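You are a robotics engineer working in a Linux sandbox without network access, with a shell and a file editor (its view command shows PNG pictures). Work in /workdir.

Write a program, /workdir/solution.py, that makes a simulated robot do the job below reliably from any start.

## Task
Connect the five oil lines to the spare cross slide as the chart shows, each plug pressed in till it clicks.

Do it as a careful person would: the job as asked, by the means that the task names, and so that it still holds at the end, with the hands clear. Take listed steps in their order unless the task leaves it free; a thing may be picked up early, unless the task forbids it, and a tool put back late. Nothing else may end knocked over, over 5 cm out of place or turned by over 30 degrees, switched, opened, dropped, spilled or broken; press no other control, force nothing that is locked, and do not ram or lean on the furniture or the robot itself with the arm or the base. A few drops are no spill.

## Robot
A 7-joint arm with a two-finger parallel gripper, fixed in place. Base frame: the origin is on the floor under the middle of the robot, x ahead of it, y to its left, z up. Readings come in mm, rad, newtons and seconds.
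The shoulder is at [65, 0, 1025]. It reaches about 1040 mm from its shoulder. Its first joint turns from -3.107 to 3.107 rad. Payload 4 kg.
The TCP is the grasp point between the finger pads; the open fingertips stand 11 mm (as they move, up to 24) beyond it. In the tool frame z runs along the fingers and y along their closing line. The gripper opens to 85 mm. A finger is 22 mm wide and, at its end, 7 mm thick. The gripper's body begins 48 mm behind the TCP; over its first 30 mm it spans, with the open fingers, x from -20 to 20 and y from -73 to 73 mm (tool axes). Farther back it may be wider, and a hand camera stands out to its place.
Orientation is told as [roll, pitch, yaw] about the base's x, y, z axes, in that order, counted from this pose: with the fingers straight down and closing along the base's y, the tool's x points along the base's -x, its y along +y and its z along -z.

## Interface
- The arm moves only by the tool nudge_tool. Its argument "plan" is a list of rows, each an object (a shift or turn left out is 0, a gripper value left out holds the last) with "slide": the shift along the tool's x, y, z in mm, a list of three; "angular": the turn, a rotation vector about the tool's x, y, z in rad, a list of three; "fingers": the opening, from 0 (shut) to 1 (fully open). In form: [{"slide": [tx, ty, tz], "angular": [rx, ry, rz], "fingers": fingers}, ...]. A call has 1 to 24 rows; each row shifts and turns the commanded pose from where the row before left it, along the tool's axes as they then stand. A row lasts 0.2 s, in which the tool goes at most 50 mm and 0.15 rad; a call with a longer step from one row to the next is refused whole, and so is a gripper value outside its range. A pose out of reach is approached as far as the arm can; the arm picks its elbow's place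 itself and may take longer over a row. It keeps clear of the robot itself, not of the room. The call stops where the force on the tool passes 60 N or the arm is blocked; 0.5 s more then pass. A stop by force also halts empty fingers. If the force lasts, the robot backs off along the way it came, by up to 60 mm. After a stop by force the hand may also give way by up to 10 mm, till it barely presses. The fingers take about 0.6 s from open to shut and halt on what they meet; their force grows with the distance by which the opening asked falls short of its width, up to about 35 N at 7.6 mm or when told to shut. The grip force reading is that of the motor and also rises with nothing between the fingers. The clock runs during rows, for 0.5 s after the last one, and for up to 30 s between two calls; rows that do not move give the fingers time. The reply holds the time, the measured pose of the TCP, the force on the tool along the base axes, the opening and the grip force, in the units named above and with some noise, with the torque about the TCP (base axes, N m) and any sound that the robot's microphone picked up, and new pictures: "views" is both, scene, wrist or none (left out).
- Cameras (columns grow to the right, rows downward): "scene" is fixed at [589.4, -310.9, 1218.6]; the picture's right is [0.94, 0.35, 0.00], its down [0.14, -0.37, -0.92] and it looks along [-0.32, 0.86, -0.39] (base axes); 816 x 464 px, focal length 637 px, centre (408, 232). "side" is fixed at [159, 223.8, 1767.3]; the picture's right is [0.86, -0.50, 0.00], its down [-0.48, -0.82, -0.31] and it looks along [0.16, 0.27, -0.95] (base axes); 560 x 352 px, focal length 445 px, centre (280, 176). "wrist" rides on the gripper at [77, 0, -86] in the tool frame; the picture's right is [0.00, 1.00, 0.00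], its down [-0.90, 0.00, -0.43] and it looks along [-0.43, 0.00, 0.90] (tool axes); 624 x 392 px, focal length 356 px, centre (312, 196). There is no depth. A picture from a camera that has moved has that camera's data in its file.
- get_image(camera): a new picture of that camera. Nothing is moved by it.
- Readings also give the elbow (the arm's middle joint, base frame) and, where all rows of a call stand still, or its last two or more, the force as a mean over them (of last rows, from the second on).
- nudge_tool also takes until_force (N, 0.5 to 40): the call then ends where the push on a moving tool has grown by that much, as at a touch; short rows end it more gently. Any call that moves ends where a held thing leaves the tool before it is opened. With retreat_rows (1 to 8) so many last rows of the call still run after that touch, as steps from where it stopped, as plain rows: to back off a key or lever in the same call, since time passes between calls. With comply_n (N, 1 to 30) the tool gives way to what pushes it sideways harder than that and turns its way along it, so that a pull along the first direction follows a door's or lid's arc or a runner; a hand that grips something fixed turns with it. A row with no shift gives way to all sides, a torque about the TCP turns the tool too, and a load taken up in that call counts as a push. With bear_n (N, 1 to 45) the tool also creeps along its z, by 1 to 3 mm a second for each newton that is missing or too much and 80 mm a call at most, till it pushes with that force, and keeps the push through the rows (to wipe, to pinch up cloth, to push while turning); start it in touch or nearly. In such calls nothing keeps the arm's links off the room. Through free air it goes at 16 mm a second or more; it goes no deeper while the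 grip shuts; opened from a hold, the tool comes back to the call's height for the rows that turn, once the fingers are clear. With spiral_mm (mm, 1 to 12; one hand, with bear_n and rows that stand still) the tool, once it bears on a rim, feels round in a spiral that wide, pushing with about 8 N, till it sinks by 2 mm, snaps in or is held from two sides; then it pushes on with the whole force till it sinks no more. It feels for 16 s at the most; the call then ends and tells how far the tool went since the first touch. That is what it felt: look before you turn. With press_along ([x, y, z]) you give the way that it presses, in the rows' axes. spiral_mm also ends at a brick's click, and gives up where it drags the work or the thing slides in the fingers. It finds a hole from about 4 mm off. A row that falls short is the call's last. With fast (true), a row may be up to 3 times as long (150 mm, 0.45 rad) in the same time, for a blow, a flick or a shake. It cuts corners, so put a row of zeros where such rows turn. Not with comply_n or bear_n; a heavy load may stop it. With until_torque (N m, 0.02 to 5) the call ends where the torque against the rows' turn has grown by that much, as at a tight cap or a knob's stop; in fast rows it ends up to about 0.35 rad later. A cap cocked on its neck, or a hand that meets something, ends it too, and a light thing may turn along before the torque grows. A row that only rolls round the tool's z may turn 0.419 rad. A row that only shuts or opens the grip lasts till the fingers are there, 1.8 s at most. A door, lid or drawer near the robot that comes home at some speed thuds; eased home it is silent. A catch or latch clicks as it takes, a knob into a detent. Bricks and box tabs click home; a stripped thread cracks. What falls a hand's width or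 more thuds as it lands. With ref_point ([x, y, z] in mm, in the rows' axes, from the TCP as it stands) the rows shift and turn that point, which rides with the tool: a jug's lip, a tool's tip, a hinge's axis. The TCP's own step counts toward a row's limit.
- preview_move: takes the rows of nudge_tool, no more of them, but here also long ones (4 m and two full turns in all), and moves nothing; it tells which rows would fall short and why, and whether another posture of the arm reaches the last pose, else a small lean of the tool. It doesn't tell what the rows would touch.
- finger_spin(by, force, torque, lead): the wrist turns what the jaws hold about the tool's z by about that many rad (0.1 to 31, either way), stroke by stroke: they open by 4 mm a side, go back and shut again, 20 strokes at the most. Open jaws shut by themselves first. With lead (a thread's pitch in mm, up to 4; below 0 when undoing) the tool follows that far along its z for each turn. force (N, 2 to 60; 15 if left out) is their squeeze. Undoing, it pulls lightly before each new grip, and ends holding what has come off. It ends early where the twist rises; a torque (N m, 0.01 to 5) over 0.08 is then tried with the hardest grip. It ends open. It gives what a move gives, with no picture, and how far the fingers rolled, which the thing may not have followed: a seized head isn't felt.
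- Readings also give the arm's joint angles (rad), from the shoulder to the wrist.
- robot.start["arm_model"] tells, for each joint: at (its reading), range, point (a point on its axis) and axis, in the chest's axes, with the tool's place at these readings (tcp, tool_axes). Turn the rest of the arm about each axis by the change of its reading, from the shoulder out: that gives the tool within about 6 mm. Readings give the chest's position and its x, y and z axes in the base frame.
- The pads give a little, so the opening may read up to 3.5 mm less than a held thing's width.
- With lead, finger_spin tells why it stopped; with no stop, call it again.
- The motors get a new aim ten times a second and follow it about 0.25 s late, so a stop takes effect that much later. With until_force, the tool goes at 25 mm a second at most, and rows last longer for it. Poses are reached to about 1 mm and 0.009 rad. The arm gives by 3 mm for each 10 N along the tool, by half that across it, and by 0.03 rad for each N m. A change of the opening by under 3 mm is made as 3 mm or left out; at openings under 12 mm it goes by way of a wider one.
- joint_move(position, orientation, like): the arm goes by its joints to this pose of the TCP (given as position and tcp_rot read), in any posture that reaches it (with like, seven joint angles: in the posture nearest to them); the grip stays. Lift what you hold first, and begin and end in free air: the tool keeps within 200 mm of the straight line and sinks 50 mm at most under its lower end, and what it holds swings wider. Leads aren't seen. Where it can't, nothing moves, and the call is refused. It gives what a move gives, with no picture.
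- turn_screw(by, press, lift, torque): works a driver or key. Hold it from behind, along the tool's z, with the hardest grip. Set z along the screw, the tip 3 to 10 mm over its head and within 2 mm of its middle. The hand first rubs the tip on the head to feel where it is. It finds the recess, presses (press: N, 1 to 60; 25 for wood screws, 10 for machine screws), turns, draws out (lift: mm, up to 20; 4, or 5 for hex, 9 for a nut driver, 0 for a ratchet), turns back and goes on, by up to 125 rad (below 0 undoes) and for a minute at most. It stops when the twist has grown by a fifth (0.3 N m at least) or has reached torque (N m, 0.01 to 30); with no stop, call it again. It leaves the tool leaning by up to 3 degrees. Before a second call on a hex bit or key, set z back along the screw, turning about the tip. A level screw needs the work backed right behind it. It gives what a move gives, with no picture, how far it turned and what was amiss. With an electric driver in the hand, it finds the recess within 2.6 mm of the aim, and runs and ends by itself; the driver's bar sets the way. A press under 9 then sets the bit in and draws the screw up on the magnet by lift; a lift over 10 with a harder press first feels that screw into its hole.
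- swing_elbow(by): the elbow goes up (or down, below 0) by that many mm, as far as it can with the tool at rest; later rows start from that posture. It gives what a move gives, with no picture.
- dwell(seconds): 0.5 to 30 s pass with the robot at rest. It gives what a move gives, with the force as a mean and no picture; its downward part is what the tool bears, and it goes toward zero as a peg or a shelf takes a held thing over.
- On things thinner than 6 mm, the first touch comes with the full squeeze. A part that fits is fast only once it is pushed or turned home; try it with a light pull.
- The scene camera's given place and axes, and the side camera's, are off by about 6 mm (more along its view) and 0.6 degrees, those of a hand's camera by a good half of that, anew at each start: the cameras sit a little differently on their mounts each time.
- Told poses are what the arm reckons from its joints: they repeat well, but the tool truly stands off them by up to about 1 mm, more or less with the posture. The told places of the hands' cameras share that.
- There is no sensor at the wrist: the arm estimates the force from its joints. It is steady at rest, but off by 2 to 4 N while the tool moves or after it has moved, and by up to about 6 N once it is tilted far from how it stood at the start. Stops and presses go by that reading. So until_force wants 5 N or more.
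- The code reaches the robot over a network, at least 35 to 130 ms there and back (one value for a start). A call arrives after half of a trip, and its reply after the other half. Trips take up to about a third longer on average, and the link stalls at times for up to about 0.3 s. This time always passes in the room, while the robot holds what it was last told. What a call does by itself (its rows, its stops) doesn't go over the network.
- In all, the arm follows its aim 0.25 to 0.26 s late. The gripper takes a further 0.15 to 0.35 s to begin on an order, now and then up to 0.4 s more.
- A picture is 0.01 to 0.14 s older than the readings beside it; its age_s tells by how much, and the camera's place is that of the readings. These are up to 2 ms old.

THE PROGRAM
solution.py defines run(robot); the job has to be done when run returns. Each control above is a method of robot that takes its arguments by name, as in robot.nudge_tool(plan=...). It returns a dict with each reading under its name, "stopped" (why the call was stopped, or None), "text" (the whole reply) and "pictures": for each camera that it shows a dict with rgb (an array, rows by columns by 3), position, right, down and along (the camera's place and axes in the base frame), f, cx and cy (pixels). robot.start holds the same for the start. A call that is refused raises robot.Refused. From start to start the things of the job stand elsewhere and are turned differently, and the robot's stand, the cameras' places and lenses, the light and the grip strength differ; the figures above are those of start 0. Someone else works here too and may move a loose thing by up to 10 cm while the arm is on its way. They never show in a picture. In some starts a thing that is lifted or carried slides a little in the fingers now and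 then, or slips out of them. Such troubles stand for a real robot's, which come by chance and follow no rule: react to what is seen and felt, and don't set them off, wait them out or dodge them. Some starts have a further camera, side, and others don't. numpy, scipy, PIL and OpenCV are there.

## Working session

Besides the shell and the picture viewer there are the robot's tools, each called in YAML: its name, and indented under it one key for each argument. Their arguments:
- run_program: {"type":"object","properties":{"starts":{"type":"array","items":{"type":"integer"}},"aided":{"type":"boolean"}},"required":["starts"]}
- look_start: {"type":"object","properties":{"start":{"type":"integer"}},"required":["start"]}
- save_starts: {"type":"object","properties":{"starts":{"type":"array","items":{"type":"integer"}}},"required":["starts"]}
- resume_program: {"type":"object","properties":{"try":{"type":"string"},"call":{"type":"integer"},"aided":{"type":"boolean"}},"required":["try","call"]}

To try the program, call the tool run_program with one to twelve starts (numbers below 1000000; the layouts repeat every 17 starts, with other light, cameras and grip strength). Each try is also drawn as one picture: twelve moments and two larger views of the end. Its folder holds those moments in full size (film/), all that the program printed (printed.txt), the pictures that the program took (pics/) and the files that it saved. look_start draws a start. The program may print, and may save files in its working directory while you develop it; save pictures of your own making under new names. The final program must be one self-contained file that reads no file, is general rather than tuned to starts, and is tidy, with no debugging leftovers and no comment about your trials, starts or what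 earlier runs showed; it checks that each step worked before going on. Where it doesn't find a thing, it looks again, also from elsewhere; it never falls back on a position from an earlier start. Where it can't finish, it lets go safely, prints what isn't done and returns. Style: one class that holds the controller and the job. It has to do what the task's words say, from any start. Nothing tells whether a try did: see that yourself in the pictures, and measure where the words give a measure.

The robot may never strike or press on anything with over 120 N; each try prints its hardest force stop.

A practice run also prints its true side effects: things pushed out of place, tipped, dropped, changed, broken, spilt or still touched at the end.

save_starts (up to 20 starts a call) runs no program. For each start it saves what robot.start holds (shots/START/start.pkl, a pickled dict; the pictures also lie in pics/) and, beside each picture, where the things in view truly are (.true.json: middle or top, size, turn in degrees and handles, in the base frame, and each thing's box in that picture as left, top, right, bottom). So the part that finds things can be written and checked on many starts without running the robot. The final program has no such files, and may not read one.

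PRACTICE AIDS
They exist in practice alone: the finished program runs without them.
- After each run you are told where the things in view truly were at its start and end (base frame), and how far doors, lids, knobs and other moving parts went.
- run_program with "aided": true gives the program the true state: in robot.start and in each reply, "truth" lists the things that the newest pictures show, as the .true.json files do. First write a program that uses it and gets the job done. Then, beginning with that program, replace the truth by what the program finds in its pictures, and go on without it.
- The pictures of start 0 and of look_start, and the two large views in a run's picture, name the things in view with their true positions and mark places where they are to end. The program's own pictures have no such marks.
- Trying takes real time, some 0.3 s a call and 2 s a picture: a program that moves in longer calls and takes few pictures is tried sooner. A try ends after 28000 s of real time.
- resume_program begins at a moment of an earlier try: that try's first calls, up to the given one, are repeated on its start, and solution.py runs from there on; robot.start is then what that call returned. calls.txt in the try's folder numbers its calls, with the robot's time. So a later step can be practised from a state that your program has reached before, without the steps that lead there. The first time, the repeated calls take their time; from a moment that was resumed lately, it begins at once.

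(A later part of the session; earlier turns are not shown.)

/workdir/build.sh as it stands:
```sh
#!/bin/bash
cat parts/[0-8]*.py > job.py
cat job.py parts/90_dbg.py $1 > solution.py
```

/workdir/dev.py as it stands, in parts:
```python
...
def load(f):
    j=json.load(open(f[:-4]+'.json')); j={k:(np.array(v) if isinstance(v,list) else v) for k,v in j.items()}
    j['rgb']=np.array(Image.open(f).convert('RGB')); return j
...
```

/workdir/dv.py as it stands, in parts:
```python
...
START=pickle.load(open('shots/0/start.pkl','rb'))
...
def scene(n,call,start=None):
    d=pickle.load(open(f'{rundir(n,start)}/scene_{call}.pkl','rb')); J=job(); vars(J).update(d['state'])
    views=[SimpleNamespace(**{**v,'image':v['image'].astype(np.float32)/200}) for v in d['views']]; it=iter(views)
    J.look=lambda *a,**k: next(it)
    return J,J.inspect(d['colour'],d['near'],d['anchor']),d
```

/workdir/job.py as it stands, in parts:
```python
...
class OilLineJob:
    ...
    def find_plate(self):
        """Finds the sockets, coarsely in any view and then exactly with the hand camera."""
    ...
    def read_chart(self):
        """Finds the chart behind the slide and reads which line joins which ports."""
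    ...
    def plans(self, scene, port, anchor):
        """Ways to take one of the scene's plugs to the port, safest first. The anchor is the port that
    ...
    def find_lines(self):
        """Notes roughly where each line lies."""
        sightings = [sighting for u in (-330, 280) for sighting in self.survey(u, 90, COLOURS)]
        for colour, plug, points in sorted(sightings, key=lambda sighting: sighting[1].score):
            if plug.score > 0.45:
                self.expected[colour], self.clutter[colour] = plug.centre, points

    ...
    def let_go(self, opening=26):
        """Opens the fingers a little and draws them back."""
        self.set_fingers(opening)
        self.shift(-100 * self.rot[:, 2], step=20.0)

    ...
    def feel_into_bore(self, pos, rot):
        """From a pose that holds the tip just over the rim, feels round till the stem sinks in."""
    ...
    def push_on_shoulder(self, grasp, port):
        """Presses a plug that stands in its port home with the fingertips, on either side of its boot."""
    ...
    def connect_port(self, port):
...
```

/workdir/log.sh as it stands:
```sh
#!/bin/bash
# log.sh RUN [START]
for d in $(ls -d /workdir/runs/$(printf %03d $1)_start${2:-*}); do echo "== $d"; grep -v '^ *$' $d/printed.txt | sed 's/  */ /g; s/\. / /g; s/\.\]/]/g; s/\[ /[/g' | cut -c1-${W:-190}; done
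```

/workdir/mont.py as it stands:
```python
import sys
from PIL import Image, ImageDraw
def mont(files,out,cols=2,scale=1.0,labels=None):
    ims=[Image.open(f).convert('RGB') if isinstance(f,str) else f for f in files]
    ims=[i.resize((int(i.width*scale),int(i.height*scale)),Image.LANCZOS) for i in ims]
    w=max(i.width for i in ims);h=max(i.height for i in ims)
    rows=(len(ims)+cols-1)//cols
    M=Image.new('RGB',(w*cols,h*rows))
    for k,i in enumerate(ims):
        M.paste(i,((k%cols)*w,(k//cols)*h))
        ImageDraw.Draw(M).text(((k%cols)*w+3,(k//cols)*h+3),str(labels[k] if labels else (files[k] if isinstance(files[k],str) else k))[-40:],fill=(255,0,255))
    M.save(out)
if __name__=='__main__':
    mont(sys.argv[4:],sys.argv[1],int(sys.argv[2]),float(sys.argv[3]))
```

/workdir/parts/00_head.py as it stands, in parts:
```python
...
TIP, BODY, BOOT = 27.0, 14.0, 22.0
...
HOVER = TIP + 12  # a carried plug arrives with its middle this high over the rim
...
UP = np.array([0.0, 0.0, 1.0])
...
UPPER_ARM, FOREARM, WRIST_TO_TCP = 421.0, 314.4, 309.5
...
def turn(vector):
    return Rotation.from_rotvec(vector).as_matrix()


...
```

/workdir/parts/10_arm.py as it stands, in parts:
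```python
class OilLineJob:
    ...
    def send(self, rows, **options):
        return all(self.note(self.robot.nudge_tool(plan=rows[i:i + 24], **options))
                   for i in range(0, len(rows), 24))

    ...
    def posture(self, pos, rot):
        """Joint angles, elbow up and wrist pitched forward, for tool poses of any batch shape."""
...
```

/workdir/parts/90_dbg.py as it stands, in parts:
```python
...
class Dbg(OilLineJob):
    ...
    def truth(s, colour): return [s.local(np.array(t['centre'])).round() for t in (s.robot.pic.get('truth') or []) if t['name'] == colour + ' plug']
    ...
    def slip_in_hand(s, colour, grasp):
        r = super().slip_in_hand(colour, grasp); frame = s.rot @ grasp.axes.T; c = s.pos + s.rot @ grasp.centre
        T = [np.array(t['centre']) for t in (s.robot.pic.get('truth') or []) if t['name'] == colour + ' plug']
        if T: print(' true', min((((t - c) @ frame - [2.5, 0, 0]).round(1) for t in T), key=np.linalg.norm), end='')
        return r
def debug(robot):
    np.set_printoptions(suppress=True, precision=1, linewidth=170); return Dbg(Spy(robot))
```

```bash
cd /workdir && W=230 ./log.sh 25; ls runs/025_start19 | head -50
```

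```text
== /workdir/runs/025_start0
# 18 t=27 yellow->E
 24 saw [190 -7 8] h76 d0 s0.84 [228 -18 8] h75 d0 s0.83 true [190 -4 8] [228 -16 8]
 32 pick ok #0 cost 3.4 risk 0.5 tilt 65/-1 head -135 trail 15 spin -211 top 317 open 18.5
 in hand [2.2 -0.2 -0.9] 0.8 true [0.1 0.1 -0.3] ! 38 nudge_tool stopped in row 5: the arm was blocked (arm near the robot's body); the [466.3, 451.7, 815.2] [0.8, 1.3, -0.9] 
 spiral [0.3 0.5 -13.4] False ! 40 nudge_tool stopped in row 1: the arm was blocked (arm near the robot's body); the [466.1, 451.7, 815.1] [1.1, 1.1, -1.0] 
 ! 54 nudge_tool stopped in row 1: the arm was blocked (hand on something outside); the [469.4, 451.1, 839.5] [1.2, 1.6, -2.2] 
# 56 t=108 yellow->E
 64 saw [96 80 62] h140 d84 s0.62 true [95 80 65] [245 173 10]
 72 pick ok #0 cost 3.0 risk 0.4 tilt 35/1 head 180 trail 15 spin 12 top 354 open 18.5
 in hand [-3.2 -0.3 0.4] 0.93 true [-4.3 -0.4 0.6] spiral [-1.5 0.2 -10.9] True press True 3.9 [-1.4 -1.9 18.2] 14
# 88 t=174 yellow->3
 94 saw [300 141 8] h2 d0 s0.82 true [95 80 61] [301 143 8]
 102 pick ok #0 cost 1.3 risk 0.4 tilt 45/1 head -105 trail 40 spin -107 top 138 open 18.5
 in hand [1.3 0.4 1.2] 0.83 true [0.8 0.1 0.1] spiral [-0.6 -0.7 -10.4] True press True 4.9 [-0.7 -2.9 17.1] 9
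 ! 115 nudge_tool SHORT [333.2, 445.1, 831.7] [0.8, 0.7, -2.4] [2 0.9 0.9 2.2 -3 0.3 -1.1]
# 115 t=233 green->D
 125 saw [-373 -4 8] h114 d0 s0.87 [-409 -19 8] h115 d0 s0.87 true [-412 -16 8] [-375 -0 8]
 133 pick ok #0 cost 4.5 risk 0.4 tilt 45/1 head -165 trail 0 spin 80 top 392 open 18.5
 in hand [0.2 0.5 0.9] 0.88 true [0.5 -1.2 -0.8] spiral [-3.6 -1 -10.3] True press True 4.0 [0.7 -2 24.9] 20
# 152 t=319 green->4
 161 saw [290 131 8] h14 d-0 s0.86 true [52 131 61] [292 132 8]
 169 pick ok #0 cost 1.2 risk 0.4 tilt 55/1 head -15 trail 83 spin -29 top 141 open 18.5
 in hand [2.5 -0.3 0.3] 0.71 true [1.5 0.1 -0.4] spiral [0.4 -0.3 -14.2] False press True 4.1 [0.1 -0.9 4.5] 3
# 179 t=406 white->5
 188 saw [-374 146 8] h78 d-0 s0.93 [-335 137 8] h78 d0 s0.92 true [-374 149 8] [-335 140 8]
 196 pick ok #0 cost 4.5 risk 0.5 tilt 35/1 head -60 trail 45 spin -138 top 429 open 18.5
 in hand [1.2 -1 -1 ] 0.32 true [-0.1 0.4 -0.5] spiral [-0.6 1.4 -12 ] True press False 1.8 [-4.6 -2.3 38.7] 22
 press False 5.8 [-5.8 -6.7 53 ] 30
# 236 t=499 white->5
 242 saw true [226 216 9] [72 1 63]
 250 saw [225 212 8] h55 d8 s0.93 true [226 216 9] [72 1 63]
 258 pick ok #0 cost 3.1 risk 0.2 tilt 45/1 head -45 trail 45 spin -100 top 303 open 18.5
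 ! 260 nudge_tool stopped in row 12: the arm was blocked; the commanded pose is now the [668.1, 373.8, 991.3] [-7.4, 1.1, -6.8] 
 ! 261 nudge_tool stopped in row 7: the arm was blocked; the commanded pose is now the m [674.8, 374.7, 982.8] [-9.5, 0.0, -6.2] 
# 265 t=561 white->5
 271 saw [231 210 10] h-6 d4 s0.91 true [233 211 10] [72 1 64]
 NO PLAN
SEATED 34DE 570.2 50
Traceback (most recent call last):
 File "solution.py", line 1173, in run
 try: J.work()
 ~~~~~~^^
 File "solution.py", line 1128, in work
 self.connect_port(port)
 ~~~~~~~~~~~~~~~~~^^^^^^
 File "solution.py", line 1121, in connect_port
 raise RuntimeError(f'the {colour} plug would not go into port {port}')
RuntimeError: the white plug would not go into port 5
== /workdir/runs/025_start19
# 18 t=26 yellow->E
 24 saw [246 -17 6] h66 d2 s0.86 [209 -2 6] h66 d1 s0.83 true [210 -1 7] [248 -16 7]
 32 pick ok #0 cost 3.5 risk 1.4 tilt 55/1 head -90 trail 15 spin -156 top 366 open 18.4
 in hand [-0.4 1.5 1.1] 0.76 true [0.5 -0.1 3.3] spiral [-0.8 1.5 -9.6] True press True 0.9 [-1.8 -1.2 22.9] 16
# 50 t=92 yellow->3
 56 saw [203 184 8] h8 d0 s0.80 true [205 184 7] [95 79 60]
 ! 63 nudge_tool SHORT [767.0, 320.4, 787.9] [-0.8, -0.1, -0.5] [0.6 1.5 0 0 0.4 1.5 -1.3]
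 missed [-7.5 3.6 19.6] 32.4
 65 pick FAILED #0 cost 1.6 risk 0.5 tilt 65/1 head -60 trail 40 spin -68 top 137 open 32.4
# 65 t=125 yellow->3
 71 saw [203 185 8] h7 d-0 s0.83 true [205 184 7] [95 79 60]
 79 pick ok #0 cost 1.8 risk 0.4 tilt 55/1 head -60 trail 40 spin -67 top 138 open 18.4
 in hand [0.6 0.5 -0.2] 0.87 true [0.7 -0.7 1.2] spiral [0.8 -0.4 -12.2] True press True 4.4 [-1.3 -3.1 12.1] 7
# 91 t=184 green->D
 100 saw [-298 204 6] h128 d-1 s0.85 [-267 227 8] h125 d0 s0.82 true [-299 204 7] [-267 228 7]
 108 pick ok #0 cost 4.0 risk 1.4 tilt 35/1 head -180 trail 0 spin 52 top 373 open 18.4
 in hand [1 -0.5 0.3] 0.9 true [-0.9 0.6 2 ] spiral [3.1 -1.8 -13.2] True press True 2.1 [-0.2 0.9 11.5] 12
# 124 t=257 green->4
 133 saw [277 86 5] h23 d-2 s0.84 true [53 129 60] [279 84 7]
 141 pick ok #0 cost 2.7 risk 1.9 tilt 65/1 head -45 trail 83 spin -68 top 131 open 18.4
 in hand [-0.9 -0.2 -0.4] 0.77 true [0.4 -0.8 3.1] spiral [-3.6 2.1 -7.2] True press False 7.2 [0 -4 36.5] 20
 press True 1.7 [-0.3 -5.1 44.9] 26
# 178 t=343 white->5
 187 saw [-338 52 8] h71 d0 s0.88 [-300 39 8] h70 d0 s0.88 true [-336 53 7] [-299 40 7]
 195 pick ok #0 cost 3.4 risk 0.4 tilt 45/1 head -75 trail 30 spin -145 top 346 open 18.4
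 in hand [2.5 -1.1 0.4] 0.53 true [1.4 -1.1 -0.4] spiral [2.7 -1.9 -14.1] False press True 1.9 [-2.9 -1.8 17.8] 10
# 210 t=437 white->C
 216 saw [217 124 11] h9 d19 s0.89 true [219 123 10] [72 -1 60]
 224 pick ok #0 cost 1.4 risk 0.1 tilt 45/1 head -180 trail -48 spin 171 top 245 open 18.4
 in hand [2.7 1.4 0.7] 0.45 true [0.4 0.9 0.2] spiral [-1 -0.5 -13.6] True press False -2.1 [-3.8 -2.9 29.5] 23
 press True 5.2 [-3.7 -1.7 28.6] 20
# 261 t=522 red->B
 270 saw [349 12 8] h121 d-0 s0.86 [382 33 8] h120 d-0 s0.85 true [347 13 7] [381 34 7]
 278 pick ok #0 cost 4.7 risk 0.4 tilt 45/1 head -120 trail 165 spin 119 top 342 open 18.4
 in hand [-1.1 -0 0.2] 0.79 true [0.1 1.4 -1.9] spiral [-0.2 -2.2 -10 ] True press True 4.8 [-4.8 -1.9 16.4] 11
# 294 t=601 blue->A
 300 saw [-208 90 8] h73 d0 s0.83 [-170 77 8] h73 d0 s0.82 true [-207 90 7] [-169 78 7]
 308 pick ok #0 cost 2.6 risk 0.4 tilt 45/1 head -105 trail 165 spin 182 top 338 open 18.4
 in hand [-0.4 -0.5 0.8] 0.79 true [-0 -0 -0.1] spiral [0.9 -1.8 -11.4] True press True 3.8 [-2.4 -2.6 15.8] 12
# 323 t=667 blue->2
 329 saw [-260 211 10] h164 d10 s0.85 true [-94 79 60] [-260 209 9]
 NO PLAN
# 329 t=678 blue->2
 335 saw [-260 211 9] h164 d9 s0.84 true [-94 79 60] [-260 209 9]
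 NO PLAN
# 335 t=688 blue->2
 341 saw [-260 211 9] h164 d10 s0.85 true [-94 79 60] [-260 209 9]
 NO PLAN
SEATED 345ABCDE 699.3 62
Traceback (most recent call last):
 File "solution.py", line 1173, in run
 try: J.work()
 ~~~~~~^^
 File "solution.py", line 1128, in work
 self.connect_port(port)
 ~~~~~~~~~~~~~~~~~^^^^^^
 File "solution.py", line 1121, in connect_port
 raise RuntimeError(f'the {colour} plug would not go into port {port}')
RuntimeError: the blue plug would not go into port 2
calls.txt
film
film.png
pics
printed.txt
scene_100.pkl
scene_133.pkl
scene_187.pkl
scene_216.pkl
scene_24.pkl
scene_270.pkl
scene_300.pkl
scene_329.pkl
scene_335.pkl
scene_341.pkl
scene_56.pkl
scene_71.pkl
solution.py
state_124.pkl
state_178.pkl
state_18.pkl
state_210.pkl
state_261.pkl
state_294.pkl
state_323.pkl
state_329.pkl
state_335.pkl
state_50.pkl
state_65.pkl
state_91.pkl
```

View /workdir/runs/025_start19/film.png

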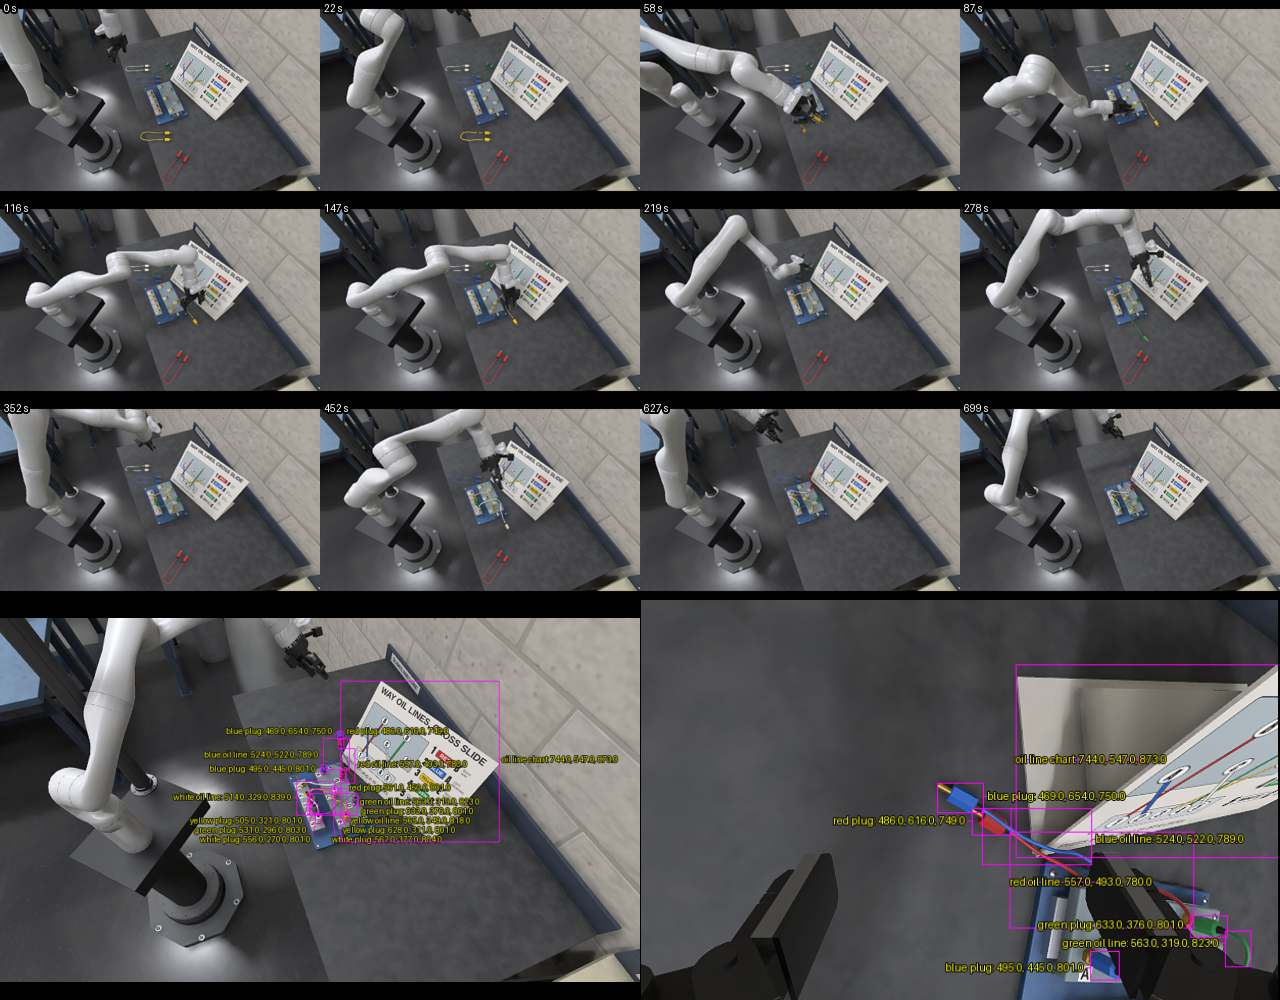

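```bash
cd /workdir && ls runs/025_start19/film runs/025_start19/pics | head -40; sed -n 1,5p runs/025_start19/calls.txt | cut -c1-250; sed -n 146,180p runs/025_start19/calls.txt | cut -c1-220
```

```text
runs/025_start19/film:
00_0s.png
01_22s.png
02_58s.png
03_87s.png
04_116s.png
05_147s.png
06_219s.png
07_278s.png
08_352s.png
09_452s.png
10_627s.png
11_699s.png

runs/025_start19/pics:
000_scene.json
000_scene.png
000_side.json
000_side.png
000_wrist.json
000_wrist.png
003_wrist.json
003_wrist.png
007_wrist.json
007_wrist.png
010_wrist.json
010_wrist.png
013_wrist.json
013_wrist.png
017_wrist.json
017_wrist.png
020_wrist.json
020_wrist.png
024_wrist.json
024_wrist.png
028_wrist.json
028_wrist.png
031_wrist.json
031_wrist.png
035_wrist.json
1 0.2 s preview_move
2 4.4 s nudge_tool
3 4.5 s get_image
4 4.7 s preview_move
5 6.3 s nudge_tool
146 253.8 s nudge_tool
147 254.8 s nudge_tool
148 256.6 s nudge_tool
149 258.4 s nudge_tool
150 264.5 s joint_move
151 265.7 s nudge_tool
152 267.2 s nudge_tool
153 267.3 s get_image
154 267.5 s preview_move
155 269.6 s nudge_tool
156 269.7 s get_image
157 269.8 s preview_move
158 273.5 s nudge_tool
159 273.6 s get_image
160 278.5 s nudge_tool
161 282.2 s joint_move
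162 284.1 s nudge_tool
163 284.2 s preview_move
164 285.6 s nudge_tool
165 285.6 s get_image
166 287.1 s nudge_tool
167 289.7 s nudge_tool
168 290.9 s nudge_tool
169 298.5 s nudge_tool
170 305.6 s nudge_tool
171 305.7 s get_image
172 306.9 s nudge_tool
173 313.7 s nudge_tool
174 314.5 s nudge_tool
175 315.3 s nudge_tool
176 316.1 s nudge_tool
177 316.9 s nudge_tool
178 317.6 s nudge_tool
179 318.4 s nudge_tool
180 319.2 s nudge_tool
```

```bash
cd /workdir && cat > t20.py <<'E'
import pickle,glob,json,re
import numpy as np
for f in sorted(glob.glob('runs/025_start19/scene_*.pkl'),key=lambda f:int(re.findall(r'_(\d+)\.pkl',f)[0])):
    d=pickle.load(open(f,'rb'))
    print(f[-13:],[(t['name'][:3],*np.round(t['centre'],1).tolist()) for t in d['truth'] if 'plug' in t['name'] and t['centre'][2]>790 and t['name'][0] in 'gw'])
print(d['truth'][0])
E
python3 t20.py; ls runs/025_start19/pics | grep true | head; sed -n 180,205p runs/025_start19/calls.txt | tr '\n' ';'
```

```text
/scene_24.pkl []
/scene_56.pkl []
/scene_71.pkl []
scene_100.pkl []
scene_133.pkl [('gre', 634.0, 376.0, 801.0)]
scene_187.pkl [('gre', 633.0, 376.0, 801.0), ('gre', 530.0, 296.0, 803.0)]
scene_216.pkl [('gre', 633.0, 376.0, 801.0), ('gre', 531.0, 296.0, 803.0), ('whi', 556.0, 270.0, 801.0)]
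scene_270.pkl [('gre', 633.0, 376.0, 801.0), ('gre', 531.0, 296.0, 803.0), ('whi', 562.0, 377.0, 804.0), ('whi', 556.0, 270.0, 801.0)]
scene_300.pkl [('gre', 633.0, 376.0, 801.0), ('gre', 531.0, 296.0, 803.0), ('whi', 562.0, 377.0, 804.0), ('whi', 556.0, 270.0, 801.0)]
scene_329.pkl [('gre', 633.0, 376.0, 801.0), ('gre', 531.0, 296.0, 803.0), ('whi', 562.0, 377.0, 804.0), ('whi', 556.0, 270.0, 801.0)]
scene_335.pkl [('gre', 633.0, 376.0, 801.0), ('gre', 531.0, 296.0, 803.0), ('whi', 562.0, 377.0, 804.0), ('whi', 556.0, 270.0, 801.0)]
scene_341.pkl [('gre', 633.0, 376.0, 801.0), ('gre', 531.0, 296.0, 803.0), ('whi', 562.0, 377.0, 804.0), ('whi', 556.0, 270.0, 801.0)]
{'name': 'red oil line', 'centre': [557.0, 493.0, 780.0], 'corners': [[600.0, 451.0, 802.0], [496.0, 597.0, 750.0], [496.0, 597.0, 750.0], [561.0, 450.0, 828.0]], 'top_z': 844.0}
180 319.2 s nudge_tool;181 320.0 s nudge_tool;182 320.8 s nudge_tool;183 322.0 s nudge_tool;184 323.2 s nudge_tool;185 325.0 s nudge_tool;186 325.8 s nudge_tool;187 326.9 s nudge_tool;188 327.7 s nudge_tool;189 328.5 s nudge_tool;190 329.3 s nudge_tool;191 330.1 s nudge_tool;192 330.9 s nudge_tool;193 331.7 s nudge_tool;194 332.4 s nudge_tool;195 333.2 s nudge_tool;196 334.0 s nudge_tool;197 334.8 s nudge_tool;198 335.6 s nudge_tool;199 336.4 s nudge_tool;200 337.2 s nudge_tool;201 338.0 s nudge_tool;202 338.8 s nudge_tool;203 340.0 s nudge_tool;204 341.6 s nudge_tool;205 343.4 s nudge_tool;
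```

```bash
cd /workdir
cat > e13.py <<'E'
def run(robot):
    J=debug(robot); LOG=[]
    def press(floor, force):
        s=J; aim, aim_rot, rot, unloaded, p0 = s.pos, s.rot, s.rot, s.force, s.pos; steps=[]; after=0
        while after<2 and s.pos[2] > floor-4 and s.force[2] - unloaded[2] < force:
            after+=s.clicked
            step = np.clip(0.15 * (s.force - unloaded), -1.2, 1.2) * (1, 1, 0) - 2 * UP
            err = Rotation.from_matrix(rot @ s.rot.T).as_rotvec()
            ok=s.send([{'slide': (step @ aim_rot).tolist(), 'angular': (err @ aim_rot).tolist()}])
            aim = aim + step; aim_rot = turn(err) @ aim_rot; r=s.reply
            T=[t['centre'][2] for t in s.robot.get_image(camera='scene')['truth'] if t['name']=='yellow plug' and np.linalg.norm(t['centre']-s.pos)<45]
            steps.append(dict(aim=aim,aim_rot=aim_rot,pos=s.pos,rot=s.rot,force=s.force,torque=r['wrist_torque'],joints=s.joints))
            print('  ',(s.pos-p0).round(1),'F',(s.force-unloaded).round(),'aim',(aim-s.pos).round(),'err',np.degrees(Rotation.from_matrix(s.rot.T@rot).as_rotvec()).round(1),'turn',np.degrees(Rotation.from_matrix(s.rot.T@aim_rot).as_rotvec()).round(),r['opening'],T,r.get('heard') or '')
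            if not ok: return
        LOG.append(dict(unloaded=unloaded,steps=steps)); pickle.dump(LOG,open('press.pkl','wb'))
        spin=Rotation.from_matrix(aim_rot.T@s.rot).as_rotvec()
        s.send([{'slide': ((s.pos - aim) @ aim_rot / 3).tolist(),'angular':(spin/3).tolist()}] * 3)
    J.press=press
    try:
        J.find_plate(); J.read_chart(); J.find_lines(); J.connect_port('E')
        def insert(colour, plan, port):
            s=J; slip = s.slip_in_hand(colour, plan.grasp)
            pos, rot = plan.pos[-1] + (TIP + 2.5 - HOVER) * UP - slip, plan.rot[-1]
            s.clicked = False
            if not s.feel_into_bore(pos, rot): return False
            print(); s.push_on_shoulder(plan.grasp, port); s.let_go(); return s.clicked
        J.insert=insert; J.connect_port('3'); J.robot.get_image(camera='scene'); print(*J.truth('yellow'))
    except Exception as e: print('ERR',repr(e))
    print(' '*3000)
E
./build.sh e13.py
```

```text
(no output)
```

run_program:
  starts: [19,22]
  aided: true

```text
start 19: the program ran to its end; ended at 202 s after 139 calls; force stops 0; side effects: none; picture: runs/026_start19/film.png
truly, at the start (base frame, mm): red oil line middle [760.0, -10.0, 743.0]; red plug middle [761.0, 86.0, 748.0], turned -13.0 degrees; red plug middle [800.0, 77.0, 748.0], turned -13.0 degrees; blue oil line middle [347.0, 473.0, 743.0]; blue plug middle [423.0, 532.0, 748.0], turned -64.0 degrees; blue plug middle [441.0, 497.0, 748.0], turned -64.0 degrees; yellow oil line middle [575.0, 117.0, 743.0]; yellow plug middle [654.0, 173.0, 748.0], turned -67.0 degrees; yellow plug middle [670.0, 136.0, 748.0], turned -67.0 degrees; green oil line middle [422.0, 589.0, 743.0]; green plug middle [438.0, 678.0, 748.0],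 turned -9.0 degrees; green plug middle [477.0, 672.0, 748.0], turned -9.0 degrees; white oil line middle [227.0, 539.0, 743.0]; white plug middle [305.0, 597.0, 748.0], turned -65.0 degrees; white plug middle [322.0, 561.0, 748.0], turned -65.0 degrees
truly, at the end (base frame, mm): red oil line middle [760.0, -10.0, 743.0]; red plug middle [761.0, 86.0, 748.0], turned -13.0 degrees; red plug middle [800.0, 77.0, 748.0], turned -12.0 degrees; blue oil line middle [347.0, 473.0, 743.0]; blue plug middle [423.0, 532.0, 748.0], turned -64.0 degrees; blue plug middle [441.0, 497.0, 748.0], turned -64.0 degrees; yellow oil line middle [560.0, 302.0, 888.0]; yellow plug middle [505.0, 321.0, 801.0], turned -48.0 degrees; yellow plug middle [629.0, 310.0, 801.0], turned 29.0 degrees; green oil line middle [422.0, 589.0, 743.0]; green plug middle [438.0, 678.0, 748.0], turned -9.0 degrees; green plug middle [477.0, 672.0, 748.0], turned -9.0 degrees; white oil line middle [227.0, 539.0, 743.0]; white plug middle [305.0, 597.0, 748.0], turned -65.0 degrees; white plug middle [322.0, 561.0, 748.0], turned -65.0 degrees; oil line chart middle [744.0, 547.0, 873.0], turned -26.0 degrees

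start 22: the program ran to its end; ended at 175 s after 133 calls; force stops 0; side effects: none; picture: runs/026_start22/film.png
truly, at the start (base frame, mm): red oil line middle [553.0, 200.0, 743.0]; red plug middle [638.0, 246.0, 748.0], turned -73.0 degrees; red plug middle [649.0, 208.0, 748.0], turned -73.0 degrees; blue oil line middle [110.0, 395.0, 743.0]; blue plug middle [164.0, 475.0, 748.0], turned -45.0 degrees; blue plug middle [192.0, 447.0, 748.0], turned -45.0 degrees; yellow oil line middle [403.0, 193.0, 743.0]; yellow plug middle [476.0, 260.0, 748.0], turned -70.0 degrees; yellow plug middle [490.0, 222.0, 748.0], turned -70.0 degrees; green oil line middle [181.0, 621.0, 743.0]; green plug middle [230.0, 705.0, 748.0], turned -42.0 degrees; green plug middle [260.0, 678.0, 748.0], turned -42.0 degrees; white oil line middle [113.0, 593.0, 745.0]; white plug middle [200.0, 632.0, 748.0], turned -80.0 degrees; white plug middle [211.0, 593.0, 748.0], turned -78.0 degrees
truly, at the end (base frame, mm): red oil line middle [553.0, 200.0, 743.0]; red plug middle [638.0, 246.0, 748.0], turned -73.0 degrees; red plug middle [649.0, 208.0, 748.0], turned -73.0 degrees; blue oil line middle [110.0, 395.0, 743.0]; blue plug middle [164.0, 475.0, 748.0], turned -45.0 degrees; blue plug middle [192.0, 447.0, 748.0], turned -45.0 degrees; yellow oil line middle [324.0, 309.0, 823.0]; yellow plug middle [292.0, 321.0, 801.0], turned 134.0 degrees; yellow plug middle [416.0, 310.0, 801.0], turned -122.0 degrees; green oil line middle [181.0, 621.0, 743.0]; green plug middle [230.0, 705.0, 748.0], turned -42.0 degrees; green plug middle [260.0, 678.0, 748.0], turned -42.0 degrees; white oil line middle [113.0, 593.0, 745.0]; white plug middle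 [200.0, 632.0, 748.0], turned -80.0 degrees; white plug middle [211.0, 593.0, 748.0], turned -78.0 degrees; oil line chart middle [588.0, 565.0, 873.0], turned -48.0 degrees
```

```bash
cd /workdir && W=170 ./log.sh 26
```

```text
== /workdir/runs/026_start19
# 18 t=28 yellow->E
 24 saw [211 -2 6] h71 d2 s0.85 [247 -16 6] h67 d3 s0.84 true [210 -1 7] [248 -15 7]
 32 pick ok #0 cost 3.4 risk 1.4 tilt 45/-1 head 165 trail 0 spin 98 top 339 open 18.4
 in hand [-0.2 0.8 -0.5] 0.7 true [0.4 0.2 0.8] spiral [0.6 -1.4 -12.1] True [0 0 0] F [-1 -1 2] aim [0 0 -2] err [0 -0.1 -0.1] turn [0 -0 -0] 16.0 [807.0] 
 [-0.1 0.1 0 ] F [-2 -1 5] aim [-0 -0 -4] err [-0 -0.2 -0.2] turn [0 -0 -0] 16.0 [807.0] 
 [-0.1 0 -0.3] F [-2 -1 8] aim [-0 -0 -6] err [-0.2 -0.1 -0 ] turn [-0 -0 -0] 16.0 [807.0] 
 [0 0 -0.3] F [-2 -1 10] aim [-1 -0 -8] err [0.1 -0.1 -0.1] turn [-0 -1 -0] 16.0 [807.0] 
 [0.1 0.1 -0.8] F [-3 -1 12] aim [-1 -1 -9] err [0.1 -0.2 -0.2] turn [-0 -1 -0] 16.0 [806.0] 
 [0 0 -1.1] F [-2 -1 13] aim [-2 -1 -11] err [-0.4 -0 -0 ] turn [-0 -1 -1] 16.0 [806.0] 
 [0 0.3 -1.4] F [-2 0 16] aim [-2 -1 -13] err [-0 -0.3 0 ] turn [-0 -1 -0] 16.0 [806.0] 
 [0 0.3 -1.7] F [-2 2 18] aim [-2 -1 -14] err [0.1 -0.2 -0.4] turn [-0 -1 -1] 16.0 [805.0] 
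 [-0.1 0.2 -2.1] F [-2 1 20] aim [-3 -1 -16] err [-0.1 -0.2 -0.2] turn [-0 -1 -1] 16.0 [805.0] 
 [0.1 0.2 -2.2] F [-2 -0 22] aim [-3 -0 -18] err [-0 0.1 0.3] turn [-0 -1 -1] 16.0 [805.0] 
 [-0.1 0.4 -6.7] F [-1 -0 18] aim [-3 -1 -15] err [-0.1 0.1 0.2] turn [-0 -1 -1] 16.0 [801.0] snap
 [-0.2 0.4 -6.8] F [-0 0 20] aim [-3 -1 -17] err [-0.2 -0.1 0 ] turn [-1 -1 -1] 16.0 [801.0] 
 [-0.1 0.6 -6.9] F [-2 1 23] aim [-4 -1 -19] err [0.2 0.1 -0.7] turn [-0 -1 -1] 16.0 [801.0] 
# 67 t=100 yellow->3
 76 saw [175 25 11] h18 d14 s0.85 true [177 24 9] [96 79 60]
 84 pick ok #0 cost 1.0 risk 0.1 tilt 65/1 head -60 trail 40 spin -78 top 140 open 18.4
 in hand [0.9 -0.4 -0.8] 0.92 true [0.7 -0.9 -0.5] spiral [-0.3 -0.8 -14.8] False
 [0.1 0 -2.1] F [1 -1 -1] aim [-0 0 0] err [-0.1 -0 -0 ] turn [-0 -0 -0] 10.0 [] 
 [0.3 -1.2 -4 ] F [0 -1 -1] aim [-0 1 0] err [-0.1 -0 -0 ] turn [-0 -0 -0] 10.0 [804.0] 
 [0.6 -1.1 -6.3] F [1 0 -2] aim [-0 1 0] err [-0.2 0.1 0 ] turn [-0 0 0] 10.0 [804.0] 
 [0.2 -1.2 -8.3] F [0 1 0] aim [0 1 0] err [-0.1 0.1 -0 ] turn [-1 0 -0] 10.0 [804.0] 
 [0.2 -0.9 -10.5] F [-0 0 0] aim [0 1 0] err [-0.1 0.1 -0 ] turn [-1 0 -0] 10.0 [804.0] 
 [0.5 -1 -10.6] F [-1 -1 2] aim [-0 1 -1] err [0.5 -0.2 -0.1] turn [-0 0 -0] 10.0 [804.0] 
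 [-0.2 -0.5 -10.9] F [-1 0 5] aim [0 0 -3] err [-0.2 0.1 0.4] turn [-0 0 0] 10.0 [804.0] 
 [-0.2 -0.4 -11 ] F [-0 -0 10] aim [0 0 -5] err [0 0.5 0.2] turn [-0 1 0] 10.0 [804.0] 
 [-0.1 -0.3 -11 ] F [0 -0 13] aim [0 0 -7] err [0.1 0.2 0.1] turn [-0 1 1] 10.0 [804.0] 
 [-0.1 -0.2 -12.4] F [0 -1 14] aim [0 -0 -8] err [-0.1 0.1 -0.1] turn [-0 1 1] 10.0 [802.0] 
 [0.2 -0.3 -14.2] F [0 -1 14] aim [-0 -0 -8] err [-0.1 0.1 -0.1] turn [-0 1 0] 10.0 [801.0] snap
 [0.3 -0.4 -14.3] F [1 -2 18] aim [-0 -0 -10] err [0 0.2 -0.1] turn [-0 1 0] 10.0 [801.0] 
 [0.2 -0.5 -14.3] F [1 -1 21] aim [-0 -0 -12] err [0.1 0.2 0.2] turn [-0 1 1] 10.0 [801.0] 
[0 -1 60] [96 79 60]
== /workdir/runs/026_start22
# 18 t=30 yellow->E
 24 saw [172 85 5] h63 d-3 s0.84 [208 68 7] h62 d2 s0.84 true [173 87 8] [210 70 8]
 32 pick ok #0 cost 4.3 risk 1.2 tilt 65/1 head -45 trail 30 spin -107 top 372 open 18.4
 in hand [-0.2 0.5 -0.4] 0.89 true [0.1 -0.4 0.9] spiral [-2.3 3.8 -7.1] True [-0.1 -0.1 -0.1] F [-0 -0 4] aim [0 0 -2] err [0 0.1 0.2] turn [0 0 0] 18.4 [810.0] 
 [-0.1 -0.2 -0.2] F [-1 -1 8] aim [0 0 -4] err [-0.1 0.4 0.2] turn [-0 0 0] 18.4 [810.0] 
 [0 -0.1 -0.5] F [-1 -1 10] aim [-0 -0 -6] err [0.1 -0 0.1] turn [0 0 1] 18.4 [810.0] 
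 [0.1 -0.4 -1 ] F [-1 -1 14] aim [-1 0 -7] err [0.1 0.3 0.2] turn [0 1 1] 18.4 [809.0] 
 [0.3 -0.4 -1.1] F [-0 -2 17] aim [-1 -0 -9] err [-0.1 0.2 -0.4] turn [0 1 0] 18.4 [809.0] 
 [0 -0.6 -1.3] F [-0 -1 21] aim [-1 -0 -11] err [-0.3 0.5 0.1] turn [-0 1 0] 18.4 [809.0] 
 [0 -0.6 -1.4] F [-0 -2 26] aim [-1 -0 -13] err [-0.2 0.3 0 ] turn [-0 2 0] 18.4 [809.0] 
 [0.2 -1.7 -5.4] F [0 -3 22] aim [-1 0 -11] err [0.2 -0.1 -0.1] turn [-0 2 0] 18.0 [806.0] 
 [0 -3.8 -11.6] F [0 -5 14] aim [-1 2 -6] err [0 -0.9 -0.3] turn [-0 1 0] 16.7 [801.0] snap
 [-0.1 -4.2 -12 ] F [-0 -6 16] aim [-1 2 -8] err [-0.1 -0.1 -0.1] turn [-0 1 -0] 16.3 [801.0] 
 [-0.2 -4.2 -12.2] F [-1 -5 21] aim [-0 1 -10] err [0.2 0.3 0.4] turn [-0 1 0] 16.3 [801.0] 
# 63 t=98 yellow->3
 69 saw [141 207 8] h19 d0 s0.78 true [142 208 8] [94 81 61]
 77 pick ok #0 cost 2.0 risk 0.4 tilt 75/-1 head 180 trail 40 spin 161 top 134 open 18.4
 in hand [2.3 -0 0.8] 0.75 true [-0.6 -0.1 -0.1] spiral [-0.7 -0.2 -14.5] True
 [0 -0.3 -2.8] F [-1 0 1] aim [0 0 1] err [0 0.1 0 ] turn [0 0 0] 9.9 [] 
 [-0.1 0.1 -4.1] F [-1 0 1] aim [-0 -0 0] err [-0 0.1 -0 ] turn [0 0 -0] 9.9 [] 
 [-0.1 0 -6.5] F [-0 1 1] aim [-0 0 0] err [0 0 0] turn [0 0 -0] 9.9 [805.0] 
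 [-0.1 -0.1 -8.5] F [-1 1 1] aim [-0 0 0] err [0.1 -0 -0 ] turn [0 0 -0] 9.9 [805.0] 
 [0.1 -0.2 -9.7] F [-1 2 1] aim [-1 1 -0] err [0.1 -0 -0 ] turn [0 0 -0] 9.9 [805.0] 
 [-0.5 1.1 -11.9] F [-1 0 1] aim [-0 -0 -0] err [0 0 0] turn [0 0 -0] 9.9 [805.0] 
 [-0.6 1.1 -13.2] F [-1 -0 3] aim [-0 -0 -1] err [0.1 -0.1 -0 ] turn [0 0 -0] 9.9 [805.0] 
 [-0.7 1.2 -13.3] F [-1 -0 8] aim [-0 -0 -3] err [0.1 -0.3 -0 ] turn [0 -0 -0] 9.9 [805.0] 
 [-0.9 1.1 -13.6] F [-2 -1 12] aim [-0 -0 -4] err [-0 -0.5 -0 ] turn [0 -1 -0] 9.9 [805.0] 
 [-0.8 0.9 -15.6] F [-2 -1 12] aim [-0 -0 -4] err [-0.1 -0 -0.1] turn [0 -1 -0] 9.9 [803.0] 
 [-0.7 0.7 -17.2] F [-2 -0 14] aim [-1 -0 -5] err [-0.1 0.1 0.1] turn [0 -1 -0] 9.9 [801.0] snap
 [-0.6 0.5 -17.7] F [0 1 17] aim [-1 -0 -6] err [-0.1 -0.1 0 ] turn [-0 -1 -0] 9.9 [801.0] 
 [-0.5 0.5 -18 ] F [-1 -1 21] aim [-1 0 -8] err [0.1 -0.3 0 ] turn [0 -1 -0] 9.9 [801.0] 
[-0 -0 61] [95 80 61]
```

```bash
cd /workdir && cat > t21.py <<'E'
from dv import *
J,sc,d=scene(25,56,19)
pl=J.plans(sc,'3','E')
for p in pl[:3]:
    g=p.grasp; P=g.pos-np.array([[0],[45],[100]])*g.rot[:,2]; R=np.array([g.rot]*3)
    print(round(p.cost,1),np.degrees(g.tilt),g.flip,J.posture(P,R)[:,3],np.linalg.norm(P-WRIST_TO_TCP*g.rot[:,2]-J.shoulder,axis=1))
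m=START['arm_model']; print(np.array(m['point']),np.array(m['axis']).round(2),m['range'],m['tcp'])
E
python3 t21.py
```

```text
1.6 65.0 1 [0.35 0.4  0.41] [724.71 720.9  720.05]
2.0 65.0 1 [0.35 0.4  0.41] [724.71 720.9  720.05]
2.2 65.0 -1 [0.35 0.4  0.41] [724.71 720.9  720.05]
[[  60.     0.  -128.4]
 [  65.4    0.     0. ]
 [  71.7   92.3  189.1]
 [  66.1  181.5  379.6]
 [ -45.7  353.   339.8]
 [ -99.9  441.6  318.9]
 [-100.   441.5  151.4]] [[ 0.    0.    1.  ]
 [-1.   -0.    0.  ]
 [ 0.   -0.44 -0.9 ]
 [-0.85 -0.47  0.23]
 [ 0.51 -0.84  0.2 ]
 [-0.85 -0.52 -0.  ]
 [-0.   -0.    1.  ]] [[-3.05433, 3.05433], [-2.19911, 2.19911], [-3.05433, 3.05433], [0.03491, 2.53073], [-3.05433, 3.05433], [-2.04204, 2.04204], [-3.05433, 3.05433]] [-99.9, 441.5, 9.4]
```

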